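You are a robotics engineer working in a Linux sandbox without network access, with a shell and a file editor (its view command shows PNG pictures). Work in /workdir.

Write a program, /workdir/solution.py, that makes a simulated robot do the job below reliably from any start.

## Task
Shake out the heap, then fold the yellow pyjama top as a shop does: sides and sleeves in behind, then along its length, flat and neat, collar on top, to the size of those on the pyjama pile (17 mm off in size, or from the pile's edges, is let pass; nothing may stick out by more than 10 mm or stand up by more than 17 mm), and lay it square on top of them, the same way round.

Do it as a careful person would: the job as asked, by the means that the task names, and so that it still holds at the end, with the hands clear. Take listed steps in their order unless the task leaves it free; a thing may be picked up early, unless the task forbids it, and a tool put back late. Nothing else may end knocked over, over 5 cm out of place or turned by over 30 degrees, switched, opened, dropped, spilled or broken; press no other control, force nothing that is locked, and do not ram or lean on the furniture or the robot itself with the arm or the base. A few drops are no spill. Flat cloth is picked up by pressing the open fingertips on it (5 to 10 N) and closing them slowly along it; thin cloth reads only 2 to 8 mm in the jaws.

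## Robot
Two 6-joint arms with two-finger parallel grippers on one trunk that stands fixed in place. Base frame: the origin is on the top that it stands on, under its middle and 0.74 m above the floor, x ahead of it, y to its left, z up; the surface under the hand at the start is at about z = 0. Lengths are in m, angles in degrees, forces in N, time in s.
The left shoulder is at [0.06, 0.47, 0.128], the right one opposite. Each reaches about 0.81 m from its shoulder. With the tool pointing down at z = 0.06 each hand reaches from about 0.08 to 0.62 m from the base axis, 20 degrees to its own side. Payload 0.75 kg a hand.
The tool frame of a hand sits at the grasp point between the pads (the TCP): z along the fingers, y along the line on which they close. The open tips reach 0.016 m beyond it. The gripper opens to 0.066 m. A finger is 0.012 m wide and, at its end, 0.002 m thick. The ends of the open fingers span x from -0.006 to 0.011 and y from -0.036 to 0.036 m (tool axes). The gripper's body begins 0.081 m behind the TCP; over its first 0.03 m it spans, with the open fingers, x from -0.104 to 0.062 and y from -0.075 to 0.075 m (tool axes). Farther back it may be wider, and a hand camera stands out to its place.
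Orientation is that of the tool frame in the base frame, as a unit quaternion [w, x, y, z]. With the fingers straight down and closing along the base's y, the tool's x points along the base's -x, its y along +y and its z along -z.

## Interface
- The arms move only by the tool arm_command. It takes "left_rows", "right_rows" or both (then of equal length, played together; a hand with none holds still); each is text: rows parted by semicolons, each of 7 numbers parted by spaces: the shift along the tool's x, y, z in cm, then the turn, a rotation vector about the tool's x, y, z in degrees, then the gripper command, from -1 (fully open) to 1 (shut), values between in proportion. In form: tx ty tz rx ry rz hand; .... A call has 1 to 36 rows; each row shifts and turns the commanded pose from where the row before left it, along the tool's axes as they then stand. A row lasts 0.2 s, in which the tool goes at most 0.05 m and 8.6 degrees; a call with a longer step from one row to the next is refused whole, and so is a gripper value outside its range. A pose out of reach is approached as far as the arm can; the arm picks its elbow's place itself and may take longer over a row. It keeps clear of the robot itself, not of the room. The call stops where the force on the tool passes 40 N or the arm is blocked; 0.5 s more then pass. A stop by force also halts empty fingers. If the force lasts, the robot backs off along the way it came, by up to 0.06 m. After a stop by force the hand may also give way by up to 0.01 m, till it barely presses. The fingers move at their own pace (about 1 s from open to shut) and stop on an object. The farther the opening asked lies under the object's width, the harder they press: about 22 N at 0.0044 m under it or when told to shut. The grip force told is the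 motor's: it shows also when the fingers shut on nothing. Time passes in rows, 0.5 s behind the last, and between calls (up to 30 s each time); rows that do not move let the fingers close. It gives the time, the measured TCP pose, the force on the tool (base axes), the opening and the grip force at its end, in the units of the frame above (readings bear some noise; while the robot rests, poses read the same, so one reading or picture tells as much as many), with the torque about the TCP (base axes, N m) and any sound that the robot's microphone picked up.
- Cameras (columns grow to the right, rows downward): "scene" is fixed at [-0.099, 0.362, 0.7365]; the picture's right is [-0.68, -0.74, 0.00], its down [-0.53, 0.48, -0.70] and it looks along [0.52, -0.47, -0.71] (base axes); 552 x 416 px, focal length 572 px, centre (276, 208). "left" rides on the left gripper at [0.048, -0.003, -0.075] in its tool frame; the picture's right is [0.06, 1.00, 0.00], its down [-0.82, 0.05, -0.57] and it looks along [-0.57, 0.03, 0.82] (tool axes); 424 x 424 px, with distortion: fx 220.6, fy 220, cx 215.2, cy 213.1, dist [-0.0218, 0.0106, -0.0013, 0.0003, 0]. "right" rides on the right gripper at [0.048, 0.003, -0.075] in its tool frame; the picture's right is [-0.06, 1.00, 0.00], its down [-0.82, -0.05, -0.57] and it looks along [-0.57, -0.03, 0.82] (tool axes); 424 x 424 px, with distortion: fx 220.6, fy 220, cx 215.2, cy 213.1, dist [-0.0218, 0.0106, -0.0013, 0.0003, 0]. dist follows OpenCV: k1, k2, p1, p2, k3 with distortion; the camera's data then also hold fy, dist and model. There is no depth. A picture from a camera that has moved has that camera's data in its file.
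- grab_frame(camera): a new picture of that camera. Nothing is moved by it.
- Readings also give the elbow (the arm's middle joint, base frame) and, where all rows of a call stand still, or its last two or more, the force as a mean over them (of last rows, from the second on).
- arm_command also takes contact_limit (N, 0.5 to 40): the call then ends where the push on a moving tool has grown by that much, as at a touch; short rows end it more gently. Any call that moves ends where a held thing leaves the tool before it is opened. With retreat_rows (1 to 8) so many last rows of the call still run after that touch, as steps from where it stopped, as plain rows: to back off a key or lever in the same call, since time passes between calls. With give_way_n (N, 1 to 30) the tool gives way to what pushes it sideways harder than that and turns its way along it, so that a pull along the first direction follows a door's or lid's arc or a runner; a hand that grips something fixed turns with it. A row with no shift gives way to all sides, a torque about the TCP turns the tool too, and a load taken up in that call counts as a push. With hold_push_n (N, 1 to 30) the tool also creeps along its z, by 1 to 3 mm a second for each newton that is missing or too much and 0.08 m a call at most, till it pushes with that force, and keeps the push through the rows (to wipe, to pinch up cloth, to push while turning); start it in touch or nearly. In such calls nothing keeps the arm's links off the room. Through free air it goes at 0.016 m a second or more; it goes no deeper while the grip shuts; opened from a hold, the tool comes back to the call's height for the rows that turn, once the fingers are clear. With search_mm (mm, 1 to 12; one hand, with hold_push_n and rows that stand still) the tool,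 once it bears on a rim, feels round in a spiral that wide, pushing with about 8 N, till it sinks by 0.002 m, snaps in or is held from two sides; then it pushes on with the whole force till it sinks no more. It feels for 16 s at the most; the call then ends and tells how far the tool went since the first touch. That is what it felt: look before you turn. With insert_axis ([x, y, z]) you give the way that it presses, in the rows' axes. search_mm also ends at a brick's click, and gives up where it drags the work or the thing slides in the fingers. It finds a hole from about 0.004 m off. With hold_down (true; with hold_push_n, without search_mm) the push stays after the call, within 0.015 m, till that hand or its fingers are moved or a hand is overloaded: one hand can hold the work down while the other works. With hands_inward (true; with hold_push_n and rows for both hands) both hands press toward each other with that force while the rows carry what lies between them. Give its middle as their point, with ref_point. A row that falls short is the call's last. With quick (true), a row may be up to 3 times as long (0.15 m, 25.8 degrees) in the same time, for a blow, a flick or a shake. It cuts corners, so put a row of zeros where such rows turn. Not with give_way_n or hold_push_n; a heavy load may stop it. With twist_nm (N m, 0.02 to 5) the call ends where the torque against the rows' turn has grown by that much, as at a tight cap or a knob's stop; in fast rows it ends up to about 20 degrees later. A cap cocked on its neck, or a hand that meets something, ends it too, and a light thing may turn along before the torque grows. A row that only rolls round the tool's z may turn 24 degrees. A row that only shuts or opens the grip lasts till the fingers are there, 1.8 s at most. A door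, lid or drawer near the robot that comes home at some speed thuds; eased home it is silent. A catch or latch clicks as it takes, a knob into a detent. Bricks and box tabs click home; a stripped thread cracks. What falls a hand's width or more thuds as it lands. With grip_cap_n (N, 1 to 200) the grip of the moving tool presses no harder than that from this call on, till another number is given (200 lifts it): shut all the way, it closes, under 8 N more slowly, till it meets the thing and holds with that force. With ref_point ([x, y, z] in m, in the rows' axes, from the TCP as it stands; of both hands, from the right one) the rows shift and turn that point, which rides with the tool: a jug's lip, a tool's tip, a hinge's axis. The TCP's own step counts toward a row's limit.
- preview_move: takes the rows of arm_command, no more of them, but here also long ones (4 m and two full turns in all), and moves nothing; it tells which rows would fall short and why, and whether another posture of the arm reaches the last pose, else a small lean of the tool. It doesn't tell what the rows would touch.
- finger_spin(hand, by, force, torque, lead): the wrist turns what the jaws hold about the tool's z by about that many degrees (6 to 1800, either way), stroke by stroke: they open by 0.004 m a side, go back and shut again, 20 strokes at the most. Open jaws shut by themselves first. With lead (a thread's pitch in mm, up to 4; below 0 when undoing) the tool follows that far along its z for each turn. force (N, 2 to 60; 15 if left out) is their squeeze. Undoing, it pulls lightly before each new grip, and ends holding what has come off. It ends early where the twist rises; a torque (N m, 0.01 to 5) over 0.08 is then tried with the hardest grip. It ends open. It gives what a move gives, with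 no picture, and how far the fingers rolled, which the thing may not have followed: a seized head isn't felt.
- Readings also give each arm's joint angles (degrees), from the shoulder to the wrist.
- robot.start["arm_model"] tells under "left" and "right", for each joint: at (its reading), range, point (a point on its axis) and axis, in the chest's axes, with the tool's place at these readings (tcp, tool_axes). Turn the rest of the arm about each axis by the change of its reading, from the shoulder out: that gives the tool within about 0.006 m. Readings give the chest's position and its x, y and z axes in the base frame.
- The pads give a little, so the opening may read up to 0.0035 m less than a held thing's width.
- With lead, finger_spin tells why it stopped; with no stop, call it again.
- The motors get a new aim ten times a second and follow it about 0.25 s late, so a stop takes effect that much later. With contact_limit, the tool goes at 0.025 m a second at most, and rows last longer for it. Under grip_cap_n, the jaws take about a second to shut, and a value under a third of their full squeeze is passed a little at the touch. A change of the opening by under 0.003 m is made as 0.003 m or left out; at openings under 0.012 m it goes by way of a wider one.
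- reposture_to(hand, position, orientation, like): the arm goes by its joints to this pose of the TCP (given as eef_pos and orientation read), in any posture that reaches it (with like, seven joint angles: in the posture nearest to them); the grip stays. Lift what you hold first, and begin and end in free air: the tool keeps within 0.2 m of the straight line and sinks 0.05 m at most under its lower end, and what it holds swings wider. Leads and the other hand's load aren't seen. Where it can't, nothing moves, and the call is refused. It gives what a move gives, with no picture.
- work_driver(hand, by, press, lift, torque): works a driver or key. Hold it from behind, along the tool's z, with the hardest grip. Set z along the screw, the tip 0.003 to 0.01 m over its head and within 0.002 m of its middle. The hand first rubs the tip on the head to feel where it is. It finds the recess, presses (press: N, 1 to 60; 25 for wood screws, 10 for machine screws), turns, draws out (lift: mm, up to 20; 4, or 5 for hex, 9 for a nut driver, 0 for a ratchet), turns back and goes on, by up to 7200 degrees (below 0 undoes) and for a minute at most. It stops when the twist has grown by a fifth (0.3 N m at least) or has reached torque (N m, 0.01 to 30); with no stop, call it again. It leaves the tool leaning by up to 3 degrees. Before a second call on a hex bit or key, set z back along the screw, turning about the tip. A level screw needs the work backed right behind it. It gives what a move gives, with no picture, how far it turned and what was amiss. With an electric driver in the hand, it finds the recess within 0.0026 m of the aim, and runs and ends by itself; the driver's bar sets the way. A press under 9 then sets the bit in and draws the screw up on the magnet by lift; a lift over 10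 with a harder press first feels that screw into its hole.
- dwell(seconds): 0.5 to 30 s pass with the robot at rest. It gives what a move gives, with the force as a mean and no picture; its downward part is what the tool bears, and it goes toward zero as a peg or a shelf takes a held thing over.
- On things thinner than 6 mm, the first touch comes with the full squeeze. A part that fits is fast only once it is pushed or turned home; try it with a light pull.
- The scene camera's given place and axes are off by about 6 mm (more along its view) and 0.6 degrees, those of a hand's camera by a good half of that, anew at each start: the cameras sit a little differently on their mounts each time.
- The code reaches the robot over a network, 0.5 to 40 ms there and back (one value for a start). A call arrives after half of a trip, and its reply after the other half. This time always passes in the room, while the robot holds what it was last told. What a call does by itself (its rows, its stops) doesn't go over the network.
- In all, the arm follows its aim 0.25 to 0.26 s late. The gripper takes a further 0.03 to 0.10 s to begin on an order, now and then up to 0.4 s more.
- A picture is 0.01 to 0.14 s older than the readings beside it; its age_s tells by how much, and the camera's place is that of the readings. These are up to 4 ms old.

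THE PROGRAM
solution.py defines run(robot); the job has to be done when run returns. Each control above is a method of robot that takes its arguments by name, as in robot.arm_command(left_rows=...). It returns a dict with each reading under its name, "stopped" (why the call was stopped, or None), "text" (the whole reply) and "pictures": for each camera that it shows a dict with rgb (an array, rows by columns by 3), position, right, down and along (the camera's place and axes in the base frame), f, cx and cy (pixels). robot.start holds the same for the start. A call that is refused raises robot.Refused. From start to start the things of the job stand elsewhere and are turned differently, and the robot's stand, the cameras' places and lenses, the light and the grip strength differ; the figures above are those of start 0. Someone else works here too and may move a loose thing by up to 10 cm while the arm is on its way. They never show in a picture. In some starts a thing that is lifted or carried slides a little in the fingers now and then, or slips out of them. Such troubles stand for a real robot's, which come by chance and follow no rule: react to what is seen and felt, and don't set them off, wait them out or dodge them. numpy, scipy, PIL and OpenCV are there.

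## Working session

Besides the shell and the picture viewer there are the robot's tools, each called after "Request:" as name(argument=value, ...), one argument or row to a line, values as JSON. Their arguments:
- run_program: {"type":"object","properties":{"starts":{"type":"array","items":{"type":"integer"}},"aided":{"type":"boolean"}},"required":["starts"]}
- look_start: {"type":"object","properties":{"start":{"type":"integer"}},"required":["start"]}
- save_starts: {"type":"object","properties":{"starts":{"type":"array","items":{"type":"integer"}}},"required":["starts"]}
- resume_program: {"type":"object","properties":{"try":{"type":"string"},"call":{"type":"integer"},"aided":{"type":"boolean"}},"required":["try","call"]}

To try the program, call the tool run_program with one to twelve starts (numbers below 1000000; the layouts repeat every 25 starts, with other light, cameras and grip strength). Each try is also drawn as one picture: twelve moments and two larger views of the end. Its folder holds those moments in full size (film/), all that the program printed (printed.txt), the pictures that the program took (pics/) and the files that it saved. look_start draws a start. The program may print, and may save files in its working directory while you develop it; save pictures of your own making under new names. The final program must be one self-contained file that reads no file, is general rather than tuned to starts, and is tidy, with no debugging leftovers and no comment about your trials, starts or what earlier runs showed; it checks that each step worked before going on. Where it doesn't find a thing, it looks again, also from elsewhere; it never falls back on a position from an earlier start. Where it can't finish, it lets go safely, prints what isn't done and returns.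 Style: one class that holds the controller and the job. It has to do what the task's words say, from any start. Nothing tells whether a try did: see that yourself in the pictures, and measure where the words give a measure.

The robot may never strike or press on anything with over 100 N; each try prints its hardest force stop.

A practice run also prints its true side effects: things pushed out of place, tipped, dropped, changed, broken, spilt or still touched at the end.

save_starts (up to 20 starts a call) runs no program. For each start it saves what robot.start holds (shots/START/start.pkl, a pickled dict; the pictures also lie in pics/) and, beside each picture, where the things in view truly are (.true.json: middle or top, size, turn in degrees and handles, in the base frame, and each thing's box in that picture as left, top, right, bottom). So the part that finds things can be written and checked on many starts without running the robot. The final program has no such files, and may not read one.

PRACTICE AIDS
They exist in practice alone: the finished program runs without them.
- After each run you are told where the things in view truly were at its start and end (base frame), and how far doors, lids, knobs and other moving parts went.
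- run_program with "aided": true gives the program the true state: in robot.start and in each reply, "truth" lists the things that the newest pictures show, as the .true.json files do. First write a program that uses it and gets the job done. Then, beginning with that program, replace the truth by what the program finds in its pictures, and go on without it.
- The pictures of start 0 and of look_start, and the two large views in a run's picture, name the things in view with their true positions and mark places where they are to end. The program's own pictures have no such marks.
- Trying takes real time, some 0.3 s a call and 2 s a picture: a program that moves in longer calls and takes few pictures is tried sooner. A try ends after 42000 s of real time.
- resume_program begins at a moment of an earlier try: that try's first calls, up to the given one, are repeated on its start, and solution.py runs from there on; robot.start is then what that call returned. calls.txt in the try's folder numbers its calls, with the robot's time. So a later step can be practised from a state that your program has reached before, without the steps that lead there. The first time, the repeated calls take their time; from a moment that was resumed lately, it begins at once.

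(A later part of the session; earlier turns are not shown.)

```bash
cd /workdir/dev; grep -n "def view_pose" -A10 core_head.py; grep -h "KEEP.* laid" ../runs/029_start143/log.txt | cut -c1-900 | tail -2
```

```text
238:def view_pose(hand, p, target):
239-    """A pose at or near p from which the hand's camera has a target in its free view; failing that, a place ahead of the target."""
240-    refuge = vec(0.16, 0.34 * SIDE[hand], 0.3)
241-    for ahead in np.arange(0.0, 0.4, 0.03):
242-        for place in np.linspace(p + ahead * along(0), refuge, 2 + int(np.linalg.norm(refuge - p) / 0.01)):
243-            R = looking_at(hand, place, target + ahead * along(0))
244-            if feasible(hand, place, R):
245-                return place, R
246-    raise RuntimeError(f"the {hand} hand cannot look at {np.round(target, 2)}")
247-
248-
[1291.7 9164 #995] KEEP 79 laid {'centre': [0.403, -0.161, 0.056], 'corners': [[0.286, -0.133, 0.043], [0.376, -0.282, 0.058], [0.523, -0.155, 0.061], [0.458, -0.047, 0.056]], 'top_z': 0.086, 'own_corners': [[0.472, -0.11, 0.063], [0.466, -0.149, 0.062], [0.394, -0.107, 0.054], [0.452, -0.194, 0.051]], 'lies_open': 0.25, 'neck': [0.491, -0.108, 0.078]} PILES {True: ([0.426, -0.144, 0.031], -62.0), False: ([0.436, -0.14, 0.01], -62.0)}
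[1356.8 9845 #1029] KEEP 81 laid {'centre': [0.421, -0.145, 0.053], 'corners': [[0.299, -0.111, 0.052], [0.382, -0.269, 0.05], [0.544, -0.157, 0.048], [0.484, -0.023, 0.051]], 'top_z': 0.075, 'own_corners': [[0.491, -0.094, 0.057], [0.488, -0.137, 0.055], [0.419, -0.086, 0.055], [0.472, -0.181, 0.051]], 'lies_open': 0.27, 'neck': [0.518, -0.089, 0.057]} PILES {True: ([0.425, -0.145, 0.031], -62.0), False: ([0.435, -0.14, 0.01], -62.0)}
```

```bash
cd /workdir/dev; cat dw.py; grep -n "OVERHANGS" -A1 ../runs/029_start135/log.txt | head -20 | cut -c1-200; grep -n "PINCH draw_out" -B2 -A3 ../runs/029_start135/log.txt | cut -c1-220 | head -30
```

```text
"""dw.py runs: each draw: overhangs before/after (estimated pile), tips' way, true neck/hem/fold shifts"""
exec(open('/workdir/dev/pf.py').read().split("if __name__=='__main__'")[0])
import re
def tips(line):
    return {h:np.array(x.split(),float) for h,x in re.findall(r' ([lr]) \[([^\]]*)\]',line)}
for run in sys.argv[1].split(','):
  for dd in sorted(glob.glob(f'/workdir/runs/{run}_start*'),key=lambda d:int(d.split('start')[1])):
    s=dd.split('start')[1]; L=open(dd+'/log.txt').read().split('\n')
    keep=lambda xs:[int(x.split('KEEP ')[1].split()[0]) for x in xs if 'KEEP' in x and ' laid ' in x]
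    for i in [j for j,x in enumerate(L) if 'PINCH draw_out right' in x and len(tips(L[j+1]))==2]:
        if not keep(L[i:]): continue
        A,B=(load_keep(f'{dd}/k{k:03d}_laid.pkl') for k in (keep(L[:i])[-1],keep(L[i:])[0])); P=B['pile']
        oa,ob=(overhangs(P,seen_from(P,outline(stack_cloth(d,d['pile'])['patch']))) for d in (A,B))
        jl=[j for j in range(i) if 'PINCH draw_out left' in L[j]][-1]
        a={**tips(L[jl-1]),**tips(L[i-1])}; b=tips(L[i+1]); way=[seen_from(P,b[h])[0]-seen_from(P,a[h])[0] for h in 'lr']
        u=lambda d,k:seen_from(P,np.array(d['truth'][k]))
        t='' if not A['truth'] else ' neck '+mm([u(A,'neck')[0],(u(B,'neck')-u(A,'neck'))[0]])+' hem '+mm(u(A,'own_corners')[:2,0])+' d '+mm((u(B,'own_corners')-u(A,'own_corners'))[:2,0])+' cuffs d '+mm((u(B,'own_corners')-u(A,'own_corners'))[2:,0])+' z '+mm([A['truth']['top_z']-.042,B['truth']['top_z']-.042])
        print(s,mm(oa),'->',mm(ob),'| d',mm((ob-oa)[0]),'way',mm(way),'at',mm([seen_from(P,a[h])[0] for h in 'lr']),'g',L[jl].split()[-1][4:],L[i].split()[-1][4:],t)
267:[473.6 2765 #374] OVERHANGS [[ 0.0062 -0.1388]
268- [ 0.0016 -0.0036]]
269:[473.6 2765 #374] OVERHANGS [[-0.026   0.0213]
270- [-0.0042  0.0124]]
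--
297:[531.5 3358 #407] OVERHANGS [[-0.2098 -0.003 ]
298- [-0.0181 -0.0143]]
299:[531.5 3358 #407] OVERHANGS [[ 0.0097 -0.0141]
300- [ 0.0025  0.0112]]
275-[481.7 2809 #380]    3  l [ 0.357 -0.123  0.054] e[-0. -2.  1.] F[0.7, 1.5, 12.2] g0.0403 
276-[484.8 2956 #381]    13 {'hold_push_n': 7.0, 'insert_axis': [0.6101, 0.0416, 0.7912]} l [ 0.344 -0.128  0.056] e[ 6. -1.  3.] F[4.7, -5.2, 8.2] g0.0083 
277:[484.8 2956 #381] PINCH draw_out left 0.0083
278-[485.9 3008 #382]    3  r [ 0.403 -0.205  0.053] e[-1.  0.  0.] F[-0.2, -0.7, 4.4] g0.04 
279-[489.5 3125 #383]    13 {'hold_push_n': 7.0, 'insert_axis': [-0.4226, -0.0, 0.9063]} r [ 0.387 -0.209  0.051] e[ 3.  1. -2.] F[5.4, 3.4, 9.3] g0.0018 
280:[489.5 3125 #383] PINCH draw_out right 0.0018
281-[491.2 3167 #384]    6  l [ 0.388 -0.112  0.061] e[-6. -0.  3.] F[-2.4, 1.7, 2.0] g0.008 r [ 0.433 -0.194  0.059] e[-5. -0.  1.] F[-4.0, -1.0, 0.6] g0.0018 
282-[491.2 3170 #387] KEEP 23 g_draw_ {'centre': [0.345, -0.174, 0.056], 'corners': [[0.233, -0.115, 0.054], [0.288, -0.278, 0.067], [0.465, -0.201, 0.054], [0.39, -0.074, 0.053]], 'top_z': 0.09, 'own_corners': [[0.41, -
283-[493.4 3200 #388]    6  l [ 0.414 -0.107  0.175] e[-1. -2. -3.] F[-4.7, 6.6, -2.3] g0.03 r [ 0.457 -0.187  0.158] e[ -0.   1. -20.] F[0.7, 0.1, -2.3] g0.0297 
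```

```bash
cd /workdir/dev; grep -n "PINCH shake_open right" ../runs/029_start137/log.txt | head; awk '/e\[/{ if (match($0,/ r \[[^]]*\] e\[ *-?[0-9]+\. +-?[0-9]+\. +-?[0-9]+\.\]/)) { s=substr($0,RSTART,RLENGTH); if (s ~ /e\[.*[0-9][0-9][0-9]\./ || s ~ /e\[.*[5-9][0-9]\./) print NR": "substr($0,1,200) } }' ../runs/029_start137/log.txt | head -20
```

```text
419:[734.4 4521 #547] PINCH shake_open right 0.0028
445:[777.5 4890 #583] PINCH shake_open right 0.0025
469:[822.0 5328 #618] PINCH shake_open right 0.0022
494:[863.5 5695 #655] PINCH shake_open right 0.0459
498:[866.7 5749 #658] PINCH shake_open right 0.0459
502:[869.6 5800 #661] PINCH shake_open right 0.0459
506:[872.7 5846 #664] PINCH shake_open right 0.0459
543:[905.6 6167 #689] PINCH shake_open right 0.0074
602:[1006.4 6947 #770] PINCH shake_open right 0.0025
487: [848.7 5508 #649]    12  r [ 0.319 -0.06   0.239] e[129.  -9.  93.] F[6.0, 3.2, 7.1] g0.0459 
488: [850.5 5512 #651]    3  l [0.327 0.022 0.032] e[ -5.   3. -20.] F[4.5, -6.4, -0.5] g0.0456 r [ 0.314 -0.037  0.147] e[122.  14.  95.] F[2.5, 2.7, 1.7] g0.0459 
492: [861.7 5666 #654]    3  r [ 0.311 -0.032  0.132] e[119.  19. 105.] F[1.4, 1.2, 1.5] g0.0459 
493: [863.5 5695 #655]    18 {'hold_push_n': 7.0, 'insert_axis': [0.0531, 0.1492, 0.9874]} r [ 0.31  -0.027  0.115] e[101.   9.  91.] F[1.4, 1.5, 2.2] g0.0459 
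495: [864.7 5715 #656]    2  r [ 0.31  -0.027  0.115] e[101.   8. -15.] F[0.1, -1.5, 4.9] g0.066 
496: [865.9 5737 #657]    4  r [ 0.31  -0.027  0.115] e[118.  19.  88.] F[-0.1, -1.6, 4.7] g0.0459 
497: [866.7 5749 #658]    18 {'hold_push_n': 7.0, 'insert_axis': [0.106, 0.1932, 0.9754]} r [ 0.31  -0.027  0.115] e[100.   5.  90.] F[-0.3, -2.4, 4.7] g0.0459 
499: [867.6 5767 #659]    2  r [ 0.308 -0.032  0.128] e[99. -0. -2.] F[-3.4, -4.8, -1.4] g0.066 
500: [868.8 5788 #660]    4  r [ 0.308 -0.028  0.121] e[108.  22.  93.] F[2.1, 0.0, 7.7] g0.0459 
501: [869.6 5800 #661]    18 {'hold_push_n': 7.0, 'insert_axis': [0.106, 0.1932, 0.9754]} r [ 0.308 -0.028  0.121] e[90.  8. 96.] F[1.8, -0.3, 6.6] g0.0459 
503: [870.7 5818 #662]    3  r [ 0.306 -0.034  0.134] e[90.  2. -1.] F[-1.6, -4.2, -2.1] g0.066 
504: [871.9 5835 #663]    5  r [ 0.305 -0.029  0.127] e[103.  18.  99.] F[0.6, 0.1, 2.6] g0.0459 
505: [872.7 5846 #664]    18 {'hold_push_n': 7.0, 'insert_axis': [0.1584, 0.2362, 0.9587]} r [ 0.304 -0.029  0.126] e[ 85.   3. 101.] F[0.7, -0.7, 4.5] g0.0459 
507: [874.0 5865 #665]    4  r [ 0.307 -0.031  0.14 ] e[89.  0. -1.] F[-3.1, -4.7, -0.9] g0.066 
530: [882.4 5939 #674]    9  r [ 0.318 -0.101  0.342] e[ 92.  13. -17.] F[-4.5, -3.5, -4.4] g0.066 
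```

```bash
cd /workdir/dev; sed -n 478,536p ../runs/029_start137/log.txt | cut -c1-230; grep -n "" ../runs/029_start137/calls.txt | sed -n 640,660p | cut -c1-260
```

```text
[835.2 5477 #635] KEEP 51 g_shake {'centre': [0.295, 0.134, 0.016], 'corners': [[0.19, 0.256, 0.029], [0.199, -0.065, 0.017], [0.362, 0.028, 0.012], [0.394, 0.269, 0.012]], 'top_z': 0.055, 'own_corners': [[0.258, 0.257, 0.002], [0
[837.4 5497 #636]    6  l [0.176 0.229 0.135] e[ 1. -1. -5.] F[0.0, 1.0, -1.8] g0.0347 r [ 0.175 -0.052  0.117] e[ -0.  -2. -23.] F[0.5, -0.9, -1.8] g0.0353 
[839.2 5499 #637]    6  l [0.229 0.214 0.361] e[ 0. -4.  2.] F[-1.5, 2.6, -3.4] g0.0657 r [ 0.236 -0.11   0.34 ] e[  7.   8. -19.] F[-0.7, 0.3, -2.0] g0.066 
[842.0 5502 #642]    4  l [0.33  0.213 0.361] e[0. 1. 0.] F[-0.5, 0.5, 1.2] g0.0657 r [ 0.335 -0.11   0.345] e[  6.   3. -16.] F[3.6, 3.7, 3.8] g0.066 
[843.4 5503 #645]    3  l [0.431 0.213 0.357] e[ 0. -2. -3.] F[-5.9, 2.0, -5.1] g0.0657 r [ 0.409 -0.13   0.348] e[ 0.  3. -6.] F[-4.8, -3.6, -4.3] g0.066 
[843.4 5504 #647] KEEP 52 top {'centre': [0.296, 0.134, 0.015], 'corners': [[0.19, 0.26, 0.021], [0.195, -0.065, 0.01], [0.363, 0.027, 0.01], [0.402, 0.264, 0.014]], 'top_z': 0.054, 'own_corners': [[0.266, 0.262, 0.002], [0.392, 0
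[843.4 5504 #647] SQUARE_END {'middle': array([0.291, 0.268, 0.   ]), 'heading': -86.08, 'width': 0.231, 'fit': 0.82, 'length': 0.324}
[843.4 5504 #647] SEE_TOP None
[846.8 5507 #648]    11  l [0.331 0.022 0.142] e[-1.  3. -5.] F[-1.5, 2.3, 0.2] g0.0456 
[848.7 5508 #649]    12  r [ 0.319 -0.06   0.239] e[129.  -9.  93.] F[6.0, 3.2, 7.1] g0.0459 
[850.5 5512 #651]    3  l [0.327 0.022 0.032] e[ -5.   3. -20.] F[4.5, -6.4, -0.5] g0.0456 r [ 0.314 -0.037  0.147] e[122.  14.  95.] F[2.5, 2.7, 1.7] g0.0459 
[851.7 5524 #652]    3  l [0.328 0.022 0.017] e[ -4.   3. -10.] F[2.4, -4.3, -0.1] g0.0456 
[860.6 5650 #653]    18 {'hold_push_n': 7.0, 'insert_axis': [-0.0484, -0.0544, 0.9973]} l [0.317 0.035 0.008] e[  1.  -0. -17.] F[4.1, -5.7, 9.4] g0.0062 
[860.6 5650 #653] PINCH shake_open left 0.0062
[861.7 5666 #654]    3  r [ 0.311 -0.032  0.132] e[119.  19. 105.] F[1.4, 1.2, 1.5] g0.0459 
[863.5 5695 #655]    18 {'hold_push_n': 7.0, 'insert_axis': [0.0531, 0.1492, 0.9874]} r [ 0.31  -0.027  0.115] e[101.   9.  91.] F[1.4, 1.5, 2.2] g0.0459 
[863.5 5695 #655] PINCH shake_open right 0.0459
[864.7 5715 #656]    2  r [ 0.31  -0.027  0.115] e[101.   8. -15.] F[0.1, -1.5, 4.9] g0.066 
[865.9 5737 #657]    4  r [ 0.31  -0.027  0.115] e[118.  19.  88.] F[-0.1, -1.6, 4.7] g0.0459 
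[866.7 5749 #658]    18 {'hold_push_n': 7.0, 'insert_axis': [0.106, 0.1932, 0.9754]} r [ 0.31  -0.027  0.115] e[100.   5.  90.] F[-0.3, -2.4, 4.7] g0.0459 
[866.7 5749 #658] PINCH shake_open right 0.0459
[867.6 5767 #659]    2  r [ 0.308 -0.032  0.128] e[99. -0. -2.] F[-3.4, -4.8, -1.4] g0.066 
[868.8 5788 #660]    4  r [ 0.308 -0.028  0.121] e[108.  22.  93.] F[2.1, 0.0, 7.7] g0.0459 
[869.6 5800 #661]    18 {'hold_push_n': 7.0, 'insert_axis': [0.106, 0.1932, 0.9754]} r [ 0.308 -0.028  0.121] e[90.  8. 96.] F[1.8, -0.3, 6.6] g0.0459 
[869.6 5800 #661] PINCH shake_open right 0.0459
[870.7 5818 #662]    3  r [ 0.306 -0.034  0.134] e[90.  2. -1.] F[-1.6, -4.2, -2.1] g0.066 
[871.9 5835 #663]    5  r [ 0.305 -0.029  0.127] e[103.  18.  99.] F[0.6, 0.1, 2.6] g0.0459 
[872.7 5846 #664]    18 {'hold_push_n': 7.0, 'insert_axis': [0.1584, 0.2362, 0.9587]} r [ 0.304 -0.029  0.126] e[ 85.   3. 101.] F[0.7, -0.7, 4.5] g0.0459 
[872.7 5846 #664] PINCH shake_open right 0.0459
[874.0 5865 #665]    4  r [ 0.307 -0.031  0.14 ] e[89.  0. -1.] F[-3.1, -4.7, -0.9] g0.066 
[874.0 5865 #665] PRINT While laying the top flat, the fingers get no hold on the cloth.
[874.0 5865 #665] PUT DOWN Traceback (most recent call last):
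  File "solution.py", line 1271, in lay_flat
    before, laid = laid, self.lay_anew(top, laid, repeats, misses)
                         ~~~~~~~~~~~~~^^^^^^^^^^^^^^^^^^^^^^^^^^^^
  File "solution.py", line 1253, in lay_anew
    way[1](*way[2:])
    ~~~~~~^^^^^^^^^^
  File "solution.py", line 1166, in shake_open
    self.pinch({hand: (end, tip_of(patch, end)) for hand, end in ends.items()}, LOOSE_PINCH,
    ~~~~~~~~~~^^^^^^^^^^^^^^^^^^^^^^^^^^^^^^^^^^^^^^^^^^^^^^^^^^^^^^^^^^^^^^^^^^^^^^^^^^^^^^
               {hand: (vec(0.3, 0.1 + SIDE[hand] * span / 2, 0), -facing) for hand in HANDS}, doubt=0.02)
               ^^^^^^^^^^^^^^^^^^^^^^^^^^^^^^^^^^^^^^^^^^^^^^^^^^^^^^^^^^^^^^^^^^^^^^^^^^^^^^^^^^^^^^^^^^
  File "solution.py", line 962, in pinch
    raise RuntimeError("the fingers get no hold on the cloth")
RuntimeError: the fingers get no hold on the cloth

[874.0 5868 #668] KEEP 53 g_mishap {'centre': [0.296, 0.134, 0.015], 'corners': [[0.19, 0.259, 0.021], [0.198, -0.063, 0.009], [0.363, 0.041, 0.018], [0.402, 0.263, 0.015]], 'top_z': 0.054, 'own_corners': [[0.266, 0.261, 0.002], [
[875.0 5882 #669]    2  l [0.316 0.036 0.008] e[-0.  1.  5.] F[2.5, -1.6, 6.7] g0.0059 
[876.1 5898 #670]    1  l [0.314 0.037 0.008] e[-2.  2.  5.] F[-0.6, 1.5, 1.3] g0.035 
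[877.2 5912 #671]    5  l [0.312 0.039 0.012] e[  -7.   -3. -113.] F[2.6, -4.8, -0.8] g0.035 
[878.0 5921 #672]    13  l [0.312 0.039 0.012] e[  84. -178. -349.] F[2.9, -4.8, -0.9] g0.066 
[882.4 5939 #674]    9  r [ 0.318 -0.101  0.342] e[ 92.  13. -17.] F[-4.5, -3.5, -4.4] g0.066 
[885.1 5942 #678]    4  l [0.329 0.213 0.359] e[-1.  0. -2.] F[0.5, 0.6, 1.4] g0.066 r [ 0.335 -0.109  0.346] e[  5.   4. -15.] F[4.1, 4.0, 4.1] g0.066 
[886.4 5944 #681]    3  l [0.429 0.213 0.353] e[-2. -2. -7.] F[-4.8, 2.6, -4.4] g0.066 r [ 0.408 -0.132  0.348] e[-2.  0. -6.] F[-5.3, -3.3, -5.2] g0.066 
[886.4 5945 #683] KEEP 54 top {'centre': [0.3, 0.161, 0.016], 'corners': [[0.186, 0.27, 0.021], [0.2, 0.026, 0.009], [0.376, 0.081, 0.011], [0.398, 0.284, 0.015]], 'top_z': 0.053, 'own_corners': [[0.262, 0.276, 0.002], [0.393, 0.2
[886.4 5945 #683] SQUARE_END {'middle': array([0.364, 0.094, 0.   ]), 'heading': 143.122, 'width': 0.295, 'fit': 0.694, 'length': 0.259}
[886.4 5945 #683] SEE_TOP None
[889.0 5947 #684]    7  l [0.385 0.285 0.135] e[  1.   0. -13.] F[4.0, -1.8, 0.2] g0.0459 r [0.291 0.013 0.146] e[ 1. -1. -2.] F[0.4, 2.0, 2.2] g0.0459 
640:640 840.7 s reposture_to
641:641 840.7 s grab_frame
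642:642 840.7 s grab_frame
643:643 842.0 s arm_command
644:644 842.1 s grab_frame
645:645 842.1 s grab_frame
646:646 843.4 s arm_command
647:647 843.4 s grab_frame
648:648 843.4 s grab_frame
649:649 846.8 s arm_command
650:650 848.7 s arm_command
651:651 849.4 s reposture_to
652:652 850.5 s arm_command
653:653 851.7 s arm_command
654:654 860.6 s arm_command
655:655 861.7 s arm_command
656:656 863.5 s arm_command
657:657 864.7 s arm_command
658:658 865.9 s arm_command
659:659 866.7 s arm_command
660:660 867.6 s arm_command
```

```bash
cd /workdir; cat > /tmp/ee.py <<'E'
import re,glob,sys,numpy as np
E=[]
for f in sorted(glob.glob(f'/workdir/runs/02[6-9]_start*/log.txt')):
    for n,l in enumerate(open(f)):
        for m in re.finditer(r' ([lr]) \[([^\]]*)\] e\[([^\]]*)\]',l):
            e=np.linalg.norm(np.array(m.group(3).split(),float)); E.append(e)
            if e>38: print(f.split('/')[3],n+1,l.strip()[:190])
print(np.percentile(E,[50,90,99,99.9]),len(E))
E
python3 /tmp/ee.py | grep -v "029_start137" | cut -c1-230 | tail -50
```

```text
029_start135 586 [964.3 6565 #748]    21  l [0.493 0.146 0.122] e[-2.  2. -8.] F[-6.3, 3.5, -1.2] g0.05 r [ 0.499 -0.06   0.089] e[ -1.  -3. -40.] F[0.9, 0.2, -2.5] g0.03
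029_start135 658 [1096.4 7416 #842]    3  l [0.461 0.309 0.128] e[ -4.  -0. -22.] F[0.2, -0.5, -2.4] g0.03 r [ 0.491 -0.049  0.09 ] e[ -2.  -1. -45.] F[0.0, 1.0, -1.8] g0.0495
029_start135 663 [1109.7 7489 #849]    3  l [0.498 0.122 0.096] e[ -2.  -2. -39.] F[-0.6, -0.2, -2.4] g0.05 r [ 0.446 -0.233  0.127] e[ -2.  -2. -23.] F[0.0, 0.8, -2.3] g0.0295
029_start135 722 [1208.8 8319 #924]    3  l [0.488 0.122 0.092] e[ -2.   1. -43.] F[-0.2, 1.4, -2.0] g0.05 r [ 0.445 -0.235  0.127] e[ -1.  -1. -23.] F[0.6, -0.2, -2.1] g0.0297
029_start135 778 [1306.0 8961 #1000]    6  r [0.526 0.03  0.094] e[ -1.  -0. -38.] F[1.8, 1.1, -0.9] g0.0283
029_start138 89 [169.3 942 #134]    3  l [0.458 0.353 0.129] e[ -2.  -1. -21.] F[-0.9, 0.0, -2.5] g0.0301 r [ 0.498 -0.003  0.081] e[ -3.  -2. -54.] F[-0.8, -0.4, -2.3] g0.0499
029_start138 90 [174.3 951 #135]    21  l [0.5   0.171 0.122] e[-0.  2. -8.] F[-7.0, 4.2, -2.7] g0.0499 r [ 0.503 -0.033  0.084] e[  2.  -2. -46.] F[5.7, 4.5, -0.4] g0.0301
029_start138 283 [513.4 3426 #388]    6  l [ 0.422 -0.092  0.139] e[ -2.  -0. -39.] F[-0.3, 1.3, -2.3] g0.0295 r [ 0.473 -0.174  0.176] e[-2. -0. -2.] F[-7.0, -4.3, -3.2] g0.0301
029_start138 286 [524.2 3479 #393]    12  l [ 0.374 -0.112  0.102] e[ -0.   3. -40.] F[-0.4, 1.1, -2.5] g0.0546 r [ 0.435 -0.216  0.118] e[ -1.  -3. -24.] F[-0.7, -0.2, -2.2] g0.0549
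029_start138 314 [578.1 3654 #420]    12  l [ 0.373 -0.112  0.101] e[ -1.   3. -40.] F[-1.1, 0.0, -1.8] g0.0546 r [ 0.434 -0.215  0.118] e[ -3.  -2. -24.] F[0.7, -0.3, -2.5] g0.0549
029_start138 342 [631.3 3835 #447]    12  l [ 0.373 -0.113  0.103] e[ -1.   2. -39.] F[-0.7, -0.2, -2.3] g0.0546 r [ 0.434 -0.215  0.118] e[ -2.  -1. -24.] F[0.3, -0.2, -2.7] g0.0549
029_start138 346 [640.1 3965 #451]    12  l [ 0.336 -0.177  0.101] e[ -1.   2. -40.] F[-0.8, 2.5, -1.5] g0.0546 r [ 0.385 -0.26   0.122] e[ -3.  -2. -20.] F[-0.2, -0.1, -2.1] g0.0549
029_start138 609 [959.2 6447 #712]    3  l [0.451 0.339 0.13 ] e[ -2.   0. -20.] F[-0.2, -0.4, -1.5] g0.0301 r [ 0.475 -0.02   0.09 ] e[ -2.  -1. -45.] F[-0.1, 0.0, -1.8] g0.0496
029_start138 692 [1078.4 7324 #784]    6  l [0.557 0.209 0.123] e[-3.  1. -5.] F[-8.7, 3.5, -1.3] g0.0353 r [ 0.557 -0.085  0.09 ] e[ -3.  -1. -38.] F[-0.8, -0.1, -3.7] g0.0353
029_start138 712 [1106.6 7413 #813]    6  r [0.526 0.04  0.09 ] e[  0.  -3. -41.] F[1.9, 2.1, -2.7] g0.0282
029_start138 845 [1322.8 9269 #984]    6  l [ 0.428 -0.077  0.138] e[ -2.   0. -40.] F[-0.1, 1.1, -2.1] g0.0295 r [ 0.506 -0.154  0.18 ] e[-2.  1.  2.] F[-8.8, -5.0, -2.6] g0.0301
029_start138 848 [1333.7 9316 #989]    12  l [ 0.389 -0.093  0.102] e[ -2.   3. -39.] F[-1.0, -0.7, -2.4] g0.0546 r [ 0.447 -0.198  0.117] e[ -2.  -2. -25.] F[-0.5, 0.2, -2.1] g0.0549
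029_start138 852 [1343.1 9407 #994]    12  l [ 0.35  -0.154  0.099] e[ -2.   4. -42.] F[-0.2, 1.4, -2.7] g0.0546 r [ 0.396 -0.241  0.121] e[ -2.  -2. -21.] F[0.9, -0.6, -2.4] g0.0549
029_start141 89 [168.4 957 #134]    3  l [0.455 0.32  0.128] e[ -3.   3. -22.] F[0.5, -0.3, -2.0] g0.0296 r [ 0.502 -0.039  0.089] e[ -2.  -2. -46.] F[-1.0, -0.7, -1.6] g0.0502
029_start141 268 [486.0 3372 #367]    12  l [ 0.329 -0.157  0.1  ] e[ -1.   2. -42.] F[-0.5, 1.3, -2.5] g0.0547 r [ 0.36  -0.247  0.125] e[ -4.   1. -17.] F[0.0, -0.9, -2.2] g0.0551
029_start143 254 [370.0 2035 #284]    3  l [0.448 0.319 0.129] e[ -3.  -1. -21.] F[0.5, -0.6, -1.6] g0.03 r [ 0.49  -0.037  0.089] e[ -1.  -1. -46.] F[-0.7, -0.3, -3.0] g0.0501
029_start143 442 [709.6 4868 #529]    12  l [ 0.407 -0.087  0.104] e[ -0.   2. -38.] F[0.3, 0.4, -2.8] g0.0549 r [ 0.463 -0.193  0.115] e[ -2.  -1. -27.] F[-0.4, -1.0, -2.5] g0.055
029_start143 446 [719.0 4967 #534]    12  l [ 0.368 -0.149  0.1  ] e[ -0.   2. -41.] F[-0.3, 0.7, -1.4] g0.0549 r [ 0.413 -0.236  0.121] e[ -2.  -2. -21.] F[0.1, 0.5, -2.3] g0.055
029_start143 853 [1322.8 9732 #1009]    6  l [ 0.491 -0.059  0.138] e[ -2.  -1. -39.] F[-0.6, 0.1, -3.1] g0.0302 r [ 0.534 -0.142  0.157] e[  1.   1. -21.] F[8.0, 5.4, 1.6] g0.0306
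029_start143 856 [1333.6 9764 #1014]    12  l [ 0.426 -0.073  0.102] e[ -2.   2. -40.] F[0.5, 0.3, -2.2] g0.0553 r [ 0.48  -0.18   0.116] e[ -2.  -1. -26.] F[-1.6, -1.2, -2.1] g0.055
029_start143 860 [1342.5 9833 #1019]    12  l [ 0.385 -0.133  0.099] e[ -1.   2. -42.] F[0.2, 0.6, -1.9] g0.0553 r [ 0.428 -0.22   0.119] e[ -2.  -0. -23.] F[-1.0, -0.2, -1.7] g0.055
029_start144 265 [466.2 3068 #364]    12  l [ 0.411 -0.086  0.102] e[ -2.   2. -39.] F[0.0, 0.4, -3.5] g0.055 r [ 0.462 -0.195  0.114] e[ -2.  -1. -28.] F[-0.3, 0.1, -3.3] g0.055
029_start144 269 [475.1 3154 #369]    12  l [ 0.369 -0.144  0.099] e[ -1.   3. -42.] F[0.0, 1.1, -2.0] g0.055 r [ 0.408 -0.233  0.12 ] e[ -2.  -1. -22.] F[-0.6, 0.0, -2.9] g0.055
029_start144 499 [876.5 6355 #674]    6  l [0.557 0.183 0.104] e[ -2.   0. -24.] F[-0.8, 0.3, -3.3] g0.0353 r [ 0.557 -0.095  0.09 ] e[ -2.  -2. -38.] F[1.9, 1.0, -1.4] g0.0353
029_start144 542 [956.0 6894 #732]    3  l [0.457 0.318 0.128] e[ -2.  -0. -22.] F[-0.2, -0.2, -2.7] g0.03 r [ 0.494 -0.038  0.091] e[ -4.   1. -44.] F[-0.7, 0.7, -2.5] g0.0496
029_start144 610 [1087.8 7718 #822]    3  l [0.47  0.313 0.127] e[  0.  -1. -23.] F[-0.9, -0.4, -2.5] g0.0298 r [ 0.505 -0.043  0.091] e[ -3.   0. -44.] F[-0.7, 0.8, -2.8] g0.0498
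029_start144 661 [1172.9 8343 #891]    3  l [0.455 0.314 0.129] e[ -1.   1. -21.] F[0.2, -0.2, -1.8] g0.03 r [ 0.493 -0.045  0.094] e[ -1.  -1. -41.] F[-0.6, -0.4, -1.5] g0.05
029_start144 666 [1186.2 8446 #898]    3  l [0.492 0.129 0.092] e[ -4.   2. -43.] F[-1.1, 0.9, -2.4] g0.05 r [ 0.452 -0.229  0.126] e[ -0.  -1. -24.] F[-0.3, 0.2, -2.8] g0.03
029_start146 97 [195.8 1129 #141]    6  l [0.558 0.195 0.112] e[ -1.  -2. -17.] F[-3.4, 1.6, -2.0] g0.0354 r [ 0.557 -0.106  0.087] e[ -2.   1. -41.] F[0.4, 0.9, -2.0] g0.0354
029_start146 133 [261.3 1389 #194]    6  r [0.537 0.017 0.091] e[ -0.  -2. -41.] F[6.1, 6.8, -1.3] g0.0278
029_start146 363 [580.1 3634 #453]    6  r [0.46  0.128 0.105] e[  3.  -1. -41.] F[0.3, 0.5, -1.5] g0.0348
029_start146 596 [1005.4 7121 #766]    3  l [0.453 0.313 0.129] e[ -3.  -1. -21.] F[-0.2, -0.8, -2.8] g0.0299 r [ 0.5  -0.04  0.09] e[ -2.   1. -45.] F[1.0, 1.6, -1.5] g0.0499
029_start146 731 [1282.5 8880 #945]    6  r [0.531 0.014 0.094] e[ -1.   0. -38.] F[4.9, 4.8, -0.9] g0.0284
029_start147 89 [166.3 878 #134]    3  l [0.463 0.31  0.126] e[ -3.   0. -24.] F[0.9, -0.3, -2.8] g0.0296 r [ 0.502 -0.05   0.087] e[ -3.  -4. -48.] F[7.1, 6.5, 0.4] g0.05
029_start147 141 [271.3 1374 #204]    6  r [0.53  0.029 0.092] e[  1.  -2. -39.] F[2.9, 4.4, -0.8] g0.0278
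029_start147 277 [500.8 3049 #380]    12  l [ 0.429 -0.08   0.101] e[ -2.   3. -40.] F[0.4, 0.4, -2.8] g0.0551 r [ 0.48  -0.189  0.115] e[ -1.  -1. -27.] F[-0.2, 0.2, -3.0] g0.0548
029_start147 281 [511.0 3130 #386]    12  l [ 0.386 -0.14   0.1  ] e[ -1.   1. -41.] F[0.7, 0.0, -2.2] g0.0551 r [ 0.426 -0.228  0.12 ] e[ -1.  -1. -22.] F[0.2, 0.0, -1.7] g0.0548
029_start147 318 [577.5 3727 #425]    12  l [ 0.428 -0.079  0.102] e[ -2.   3. -39.] F[-0.5, -0.1, -3.9] g0.0551 r [ 0.48  -0.191  0.113] e[  1.  -2. -29.] F[0.2, 0.6, -2.3] g0.0548
029_start147 322 [587.5 3819 #431]    12  l [ 0.386 -0.141  0.1  ] e[ -0.   1. -41.] F[0.6, -0.9, -2.5] g0.0551 r [ 0.427 -0.228  0.12 ] e[  0.  -0. -22.] F[-0.5, 0.0, -1.7] g0.0548
029_start147 356 [639.8 4382 #466]    6  l [ 0.489 -0.059  0.139] e[ -0.  -1. -39.] F[-0.7, -0.5, -1.9] g0.0296 r [ 0.521 -0.146  0.154] e[  2.  -0. -23.] F[0.5, 0.2, -2.8] g0.03
029_start147 359 [650.5 4431 #471]    12  l [ 0.43  -0.079  0.101] e[ -1.   4. -40.] F[-0.1, -0.5, -2.4] g0.0548 r [ 0.479 -0.191  0.11 ] e[ -2.  -3. -32.] F[1.0, 0.3, -2.7] g0.0551
029_start147 363 [660.8 4522 #477]    12  l [ 0.386 -0.138  0.099] e[ -1.   3. -42.] F[0.9, 0.1, -2.5] g0.0548 r [ 0.425 -0.23   0.119] e[ -3.  -3. -23.] F[-0.5, -0.3, -1.8] g0.0551
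029_start147 725 [1267.2 9456 #960]    3  l [0.515 0.113 0.094] e[ -2.  -3. -41.] F[0.1, 0.5, -1.4] g0.0496 r [ 0.464 -0.238  0.124] e[ -2.   0. -26.] F[0.8, 0.5, -2.1] g0.0296
029_start147 782 [1371.4 9872 #1038]    6  r [0.535 0.02  0.093] e[ -0.  -2. -39.] F[0.3, 1.4, -2.9] g0.0274
[ 6.40312424 18.46618531 36.93349024 54.18117631] 23920
```

```bash
cd /workdir; sed -i 's/if e>38/v=np.array(m.group(3).split(),float)\n            if e>57 or np.hypot(v[0],v[1])>25/' /tmp/ee.py; python3 /tmp/ee.py | grep -v "029_start137" | cut -c1-230 | tail -30
```

```text
026_start54 299 [501.1 3326 #401]    12  l [ 0.377 -0.076  0.038] e[ -3.  10. -18.] F[-9.5, 17.8, 0.9] g0.0553 r [ 0.471 -0.245  0.032] e[ 13. -31. -24.] F[14.0, -14.7, -1.3] g0.0551
026_start58 385 [677.6 4137 #495]    12  l [ 0.305 -0.132  0.034] e[-10.  10. -13.] F[-12.7, 26.9, 6.3] g0.0546 r [ 0.393 -0.299  0.035] e[ 10. -25. -12.] F[13.0, -17.9, 0.9] g0.055
027_start86 278 [565.5 3812 #374]    9  r [ 0.52  -0.587  0.015] e[-12. -50.   3.] F[-16.5, -15.3, 13.2] g0.0644
028_start104 560 [949.0 8138 #767]    5 {'quick': True} l [0.352 0.176 0.474] e[-46.  -7.  14.] F[-1.4, 2.0, -2.9] g0.0025 r [ 0.354 -0.006  0.434] e[-45.  19. -25.] F[-0.1, 0.3, -1.4] g0.002
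028_start104 560 [949.0 8138 #767]    5 {'quick': True} l [0.352 0.176 0.474] e[-46.  -7.  14.] F[-1.4, 2.0, -2.9] g0.0025 r [ 0.354 -0.006  0.434] e[-45.  19. -25.] F[-0.1, 0.3, -1.4] g0.002
028_start111 450 [826.2 6576 #558]    18 {'hold_push_n': 7.0, 'insert_axis': [0.4973, -0.1045, 0.8613]} r [0.508 0.045 0.011] e[ 24. -18. -14.] F[13.1, -0.2, 9.0] g0.0
028_start115 486 [874.5 6848 #617]    5 {'quick': True} l [0.353 0.233 0.474] e[-44.  -2.  15.] F[-0.8, 1.0, -1.8] g0.0025 r [ 0.353 -0.066  0.455] e[-45.  10.  -3.] F[-0.7, -0.2, -2.1] g0.0031
028_start115 486 [874.5 6848 #617]    5 {'quick': True} l [0.353 0.233 0.474] e[-44.  -2.  15.] F[-0.8, 1.0, -1.8] g0.0025 r [ 0.353 -0.066  0.455] e[-45.  10.  -3.] F[-0.7, -0.2, -2.1] g0.0031
028_start115 488 [879.2 6897 #621]    20  l [0.104 0.27  0.055] e[-97.  22.  36.] F[-0.2, -1.6, 0.4] g0.0025 r [ 0.09  -0.085  0.057] e[-107.  -19.   36.] F[0.7, 2.4, 1.0] g0.0031
028_start115 488 [879.2 6897 #621]    20  l [0.104 0.27  0.055] e[-97.  22.  36.] F[-0.2, -1.6, 0.4] g0.0025 r [ 0.09  -0.085  0.057] e[-107.  -19.   36.] F[0.7, 2.4, 1.0] g0.0031
028_start115 490 [881.5 6919 #625]    6  l [0.092 0.265 0.162] e[-83.  19.  24.] F[-0.7, -1.1, -1.6] g0.0344 r [ 0.079 -0.082  0.161] e[-93. -15.  20.] F[0.0, 0.1, -2.2] g0.035
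028_start115 490 [881.5 6919 #625]    6  l [0.092 0.265 0.162] e[-83.  19.  24.] F[-0.7, -1.1, -1.6] g0.0344 r [ 0.079 -0.082  0.161] e[-93. -15.  20.] F[0.0, 0.1, -2.2] g0.035
028_start115 491 [883.4 6920 #626]    6  l [0.167 0.223 0.381] e[-61.   6.  23.] F[-1.1, 2.4, -3.4] g0.0655 r [ 0.158 -0.125  0.384] e[-69.  -6.  24.] F[-1.1, -3.6, -4.4] g0.0661
028_start115 491 [883.4 6920 #626]    6  l [0.167 0.223 0.381] e[-61.   6.  23.] F[-1.1, 2.4, -3.4] g0.0655 r [ 0.158 -0.125  0.384] e[-69.  -6.  24.] F[-1.1, -3.6, -4.4] g0.0661
[ 6.40312424 18.46618531 36.93349024 54.18117631] 23920
```

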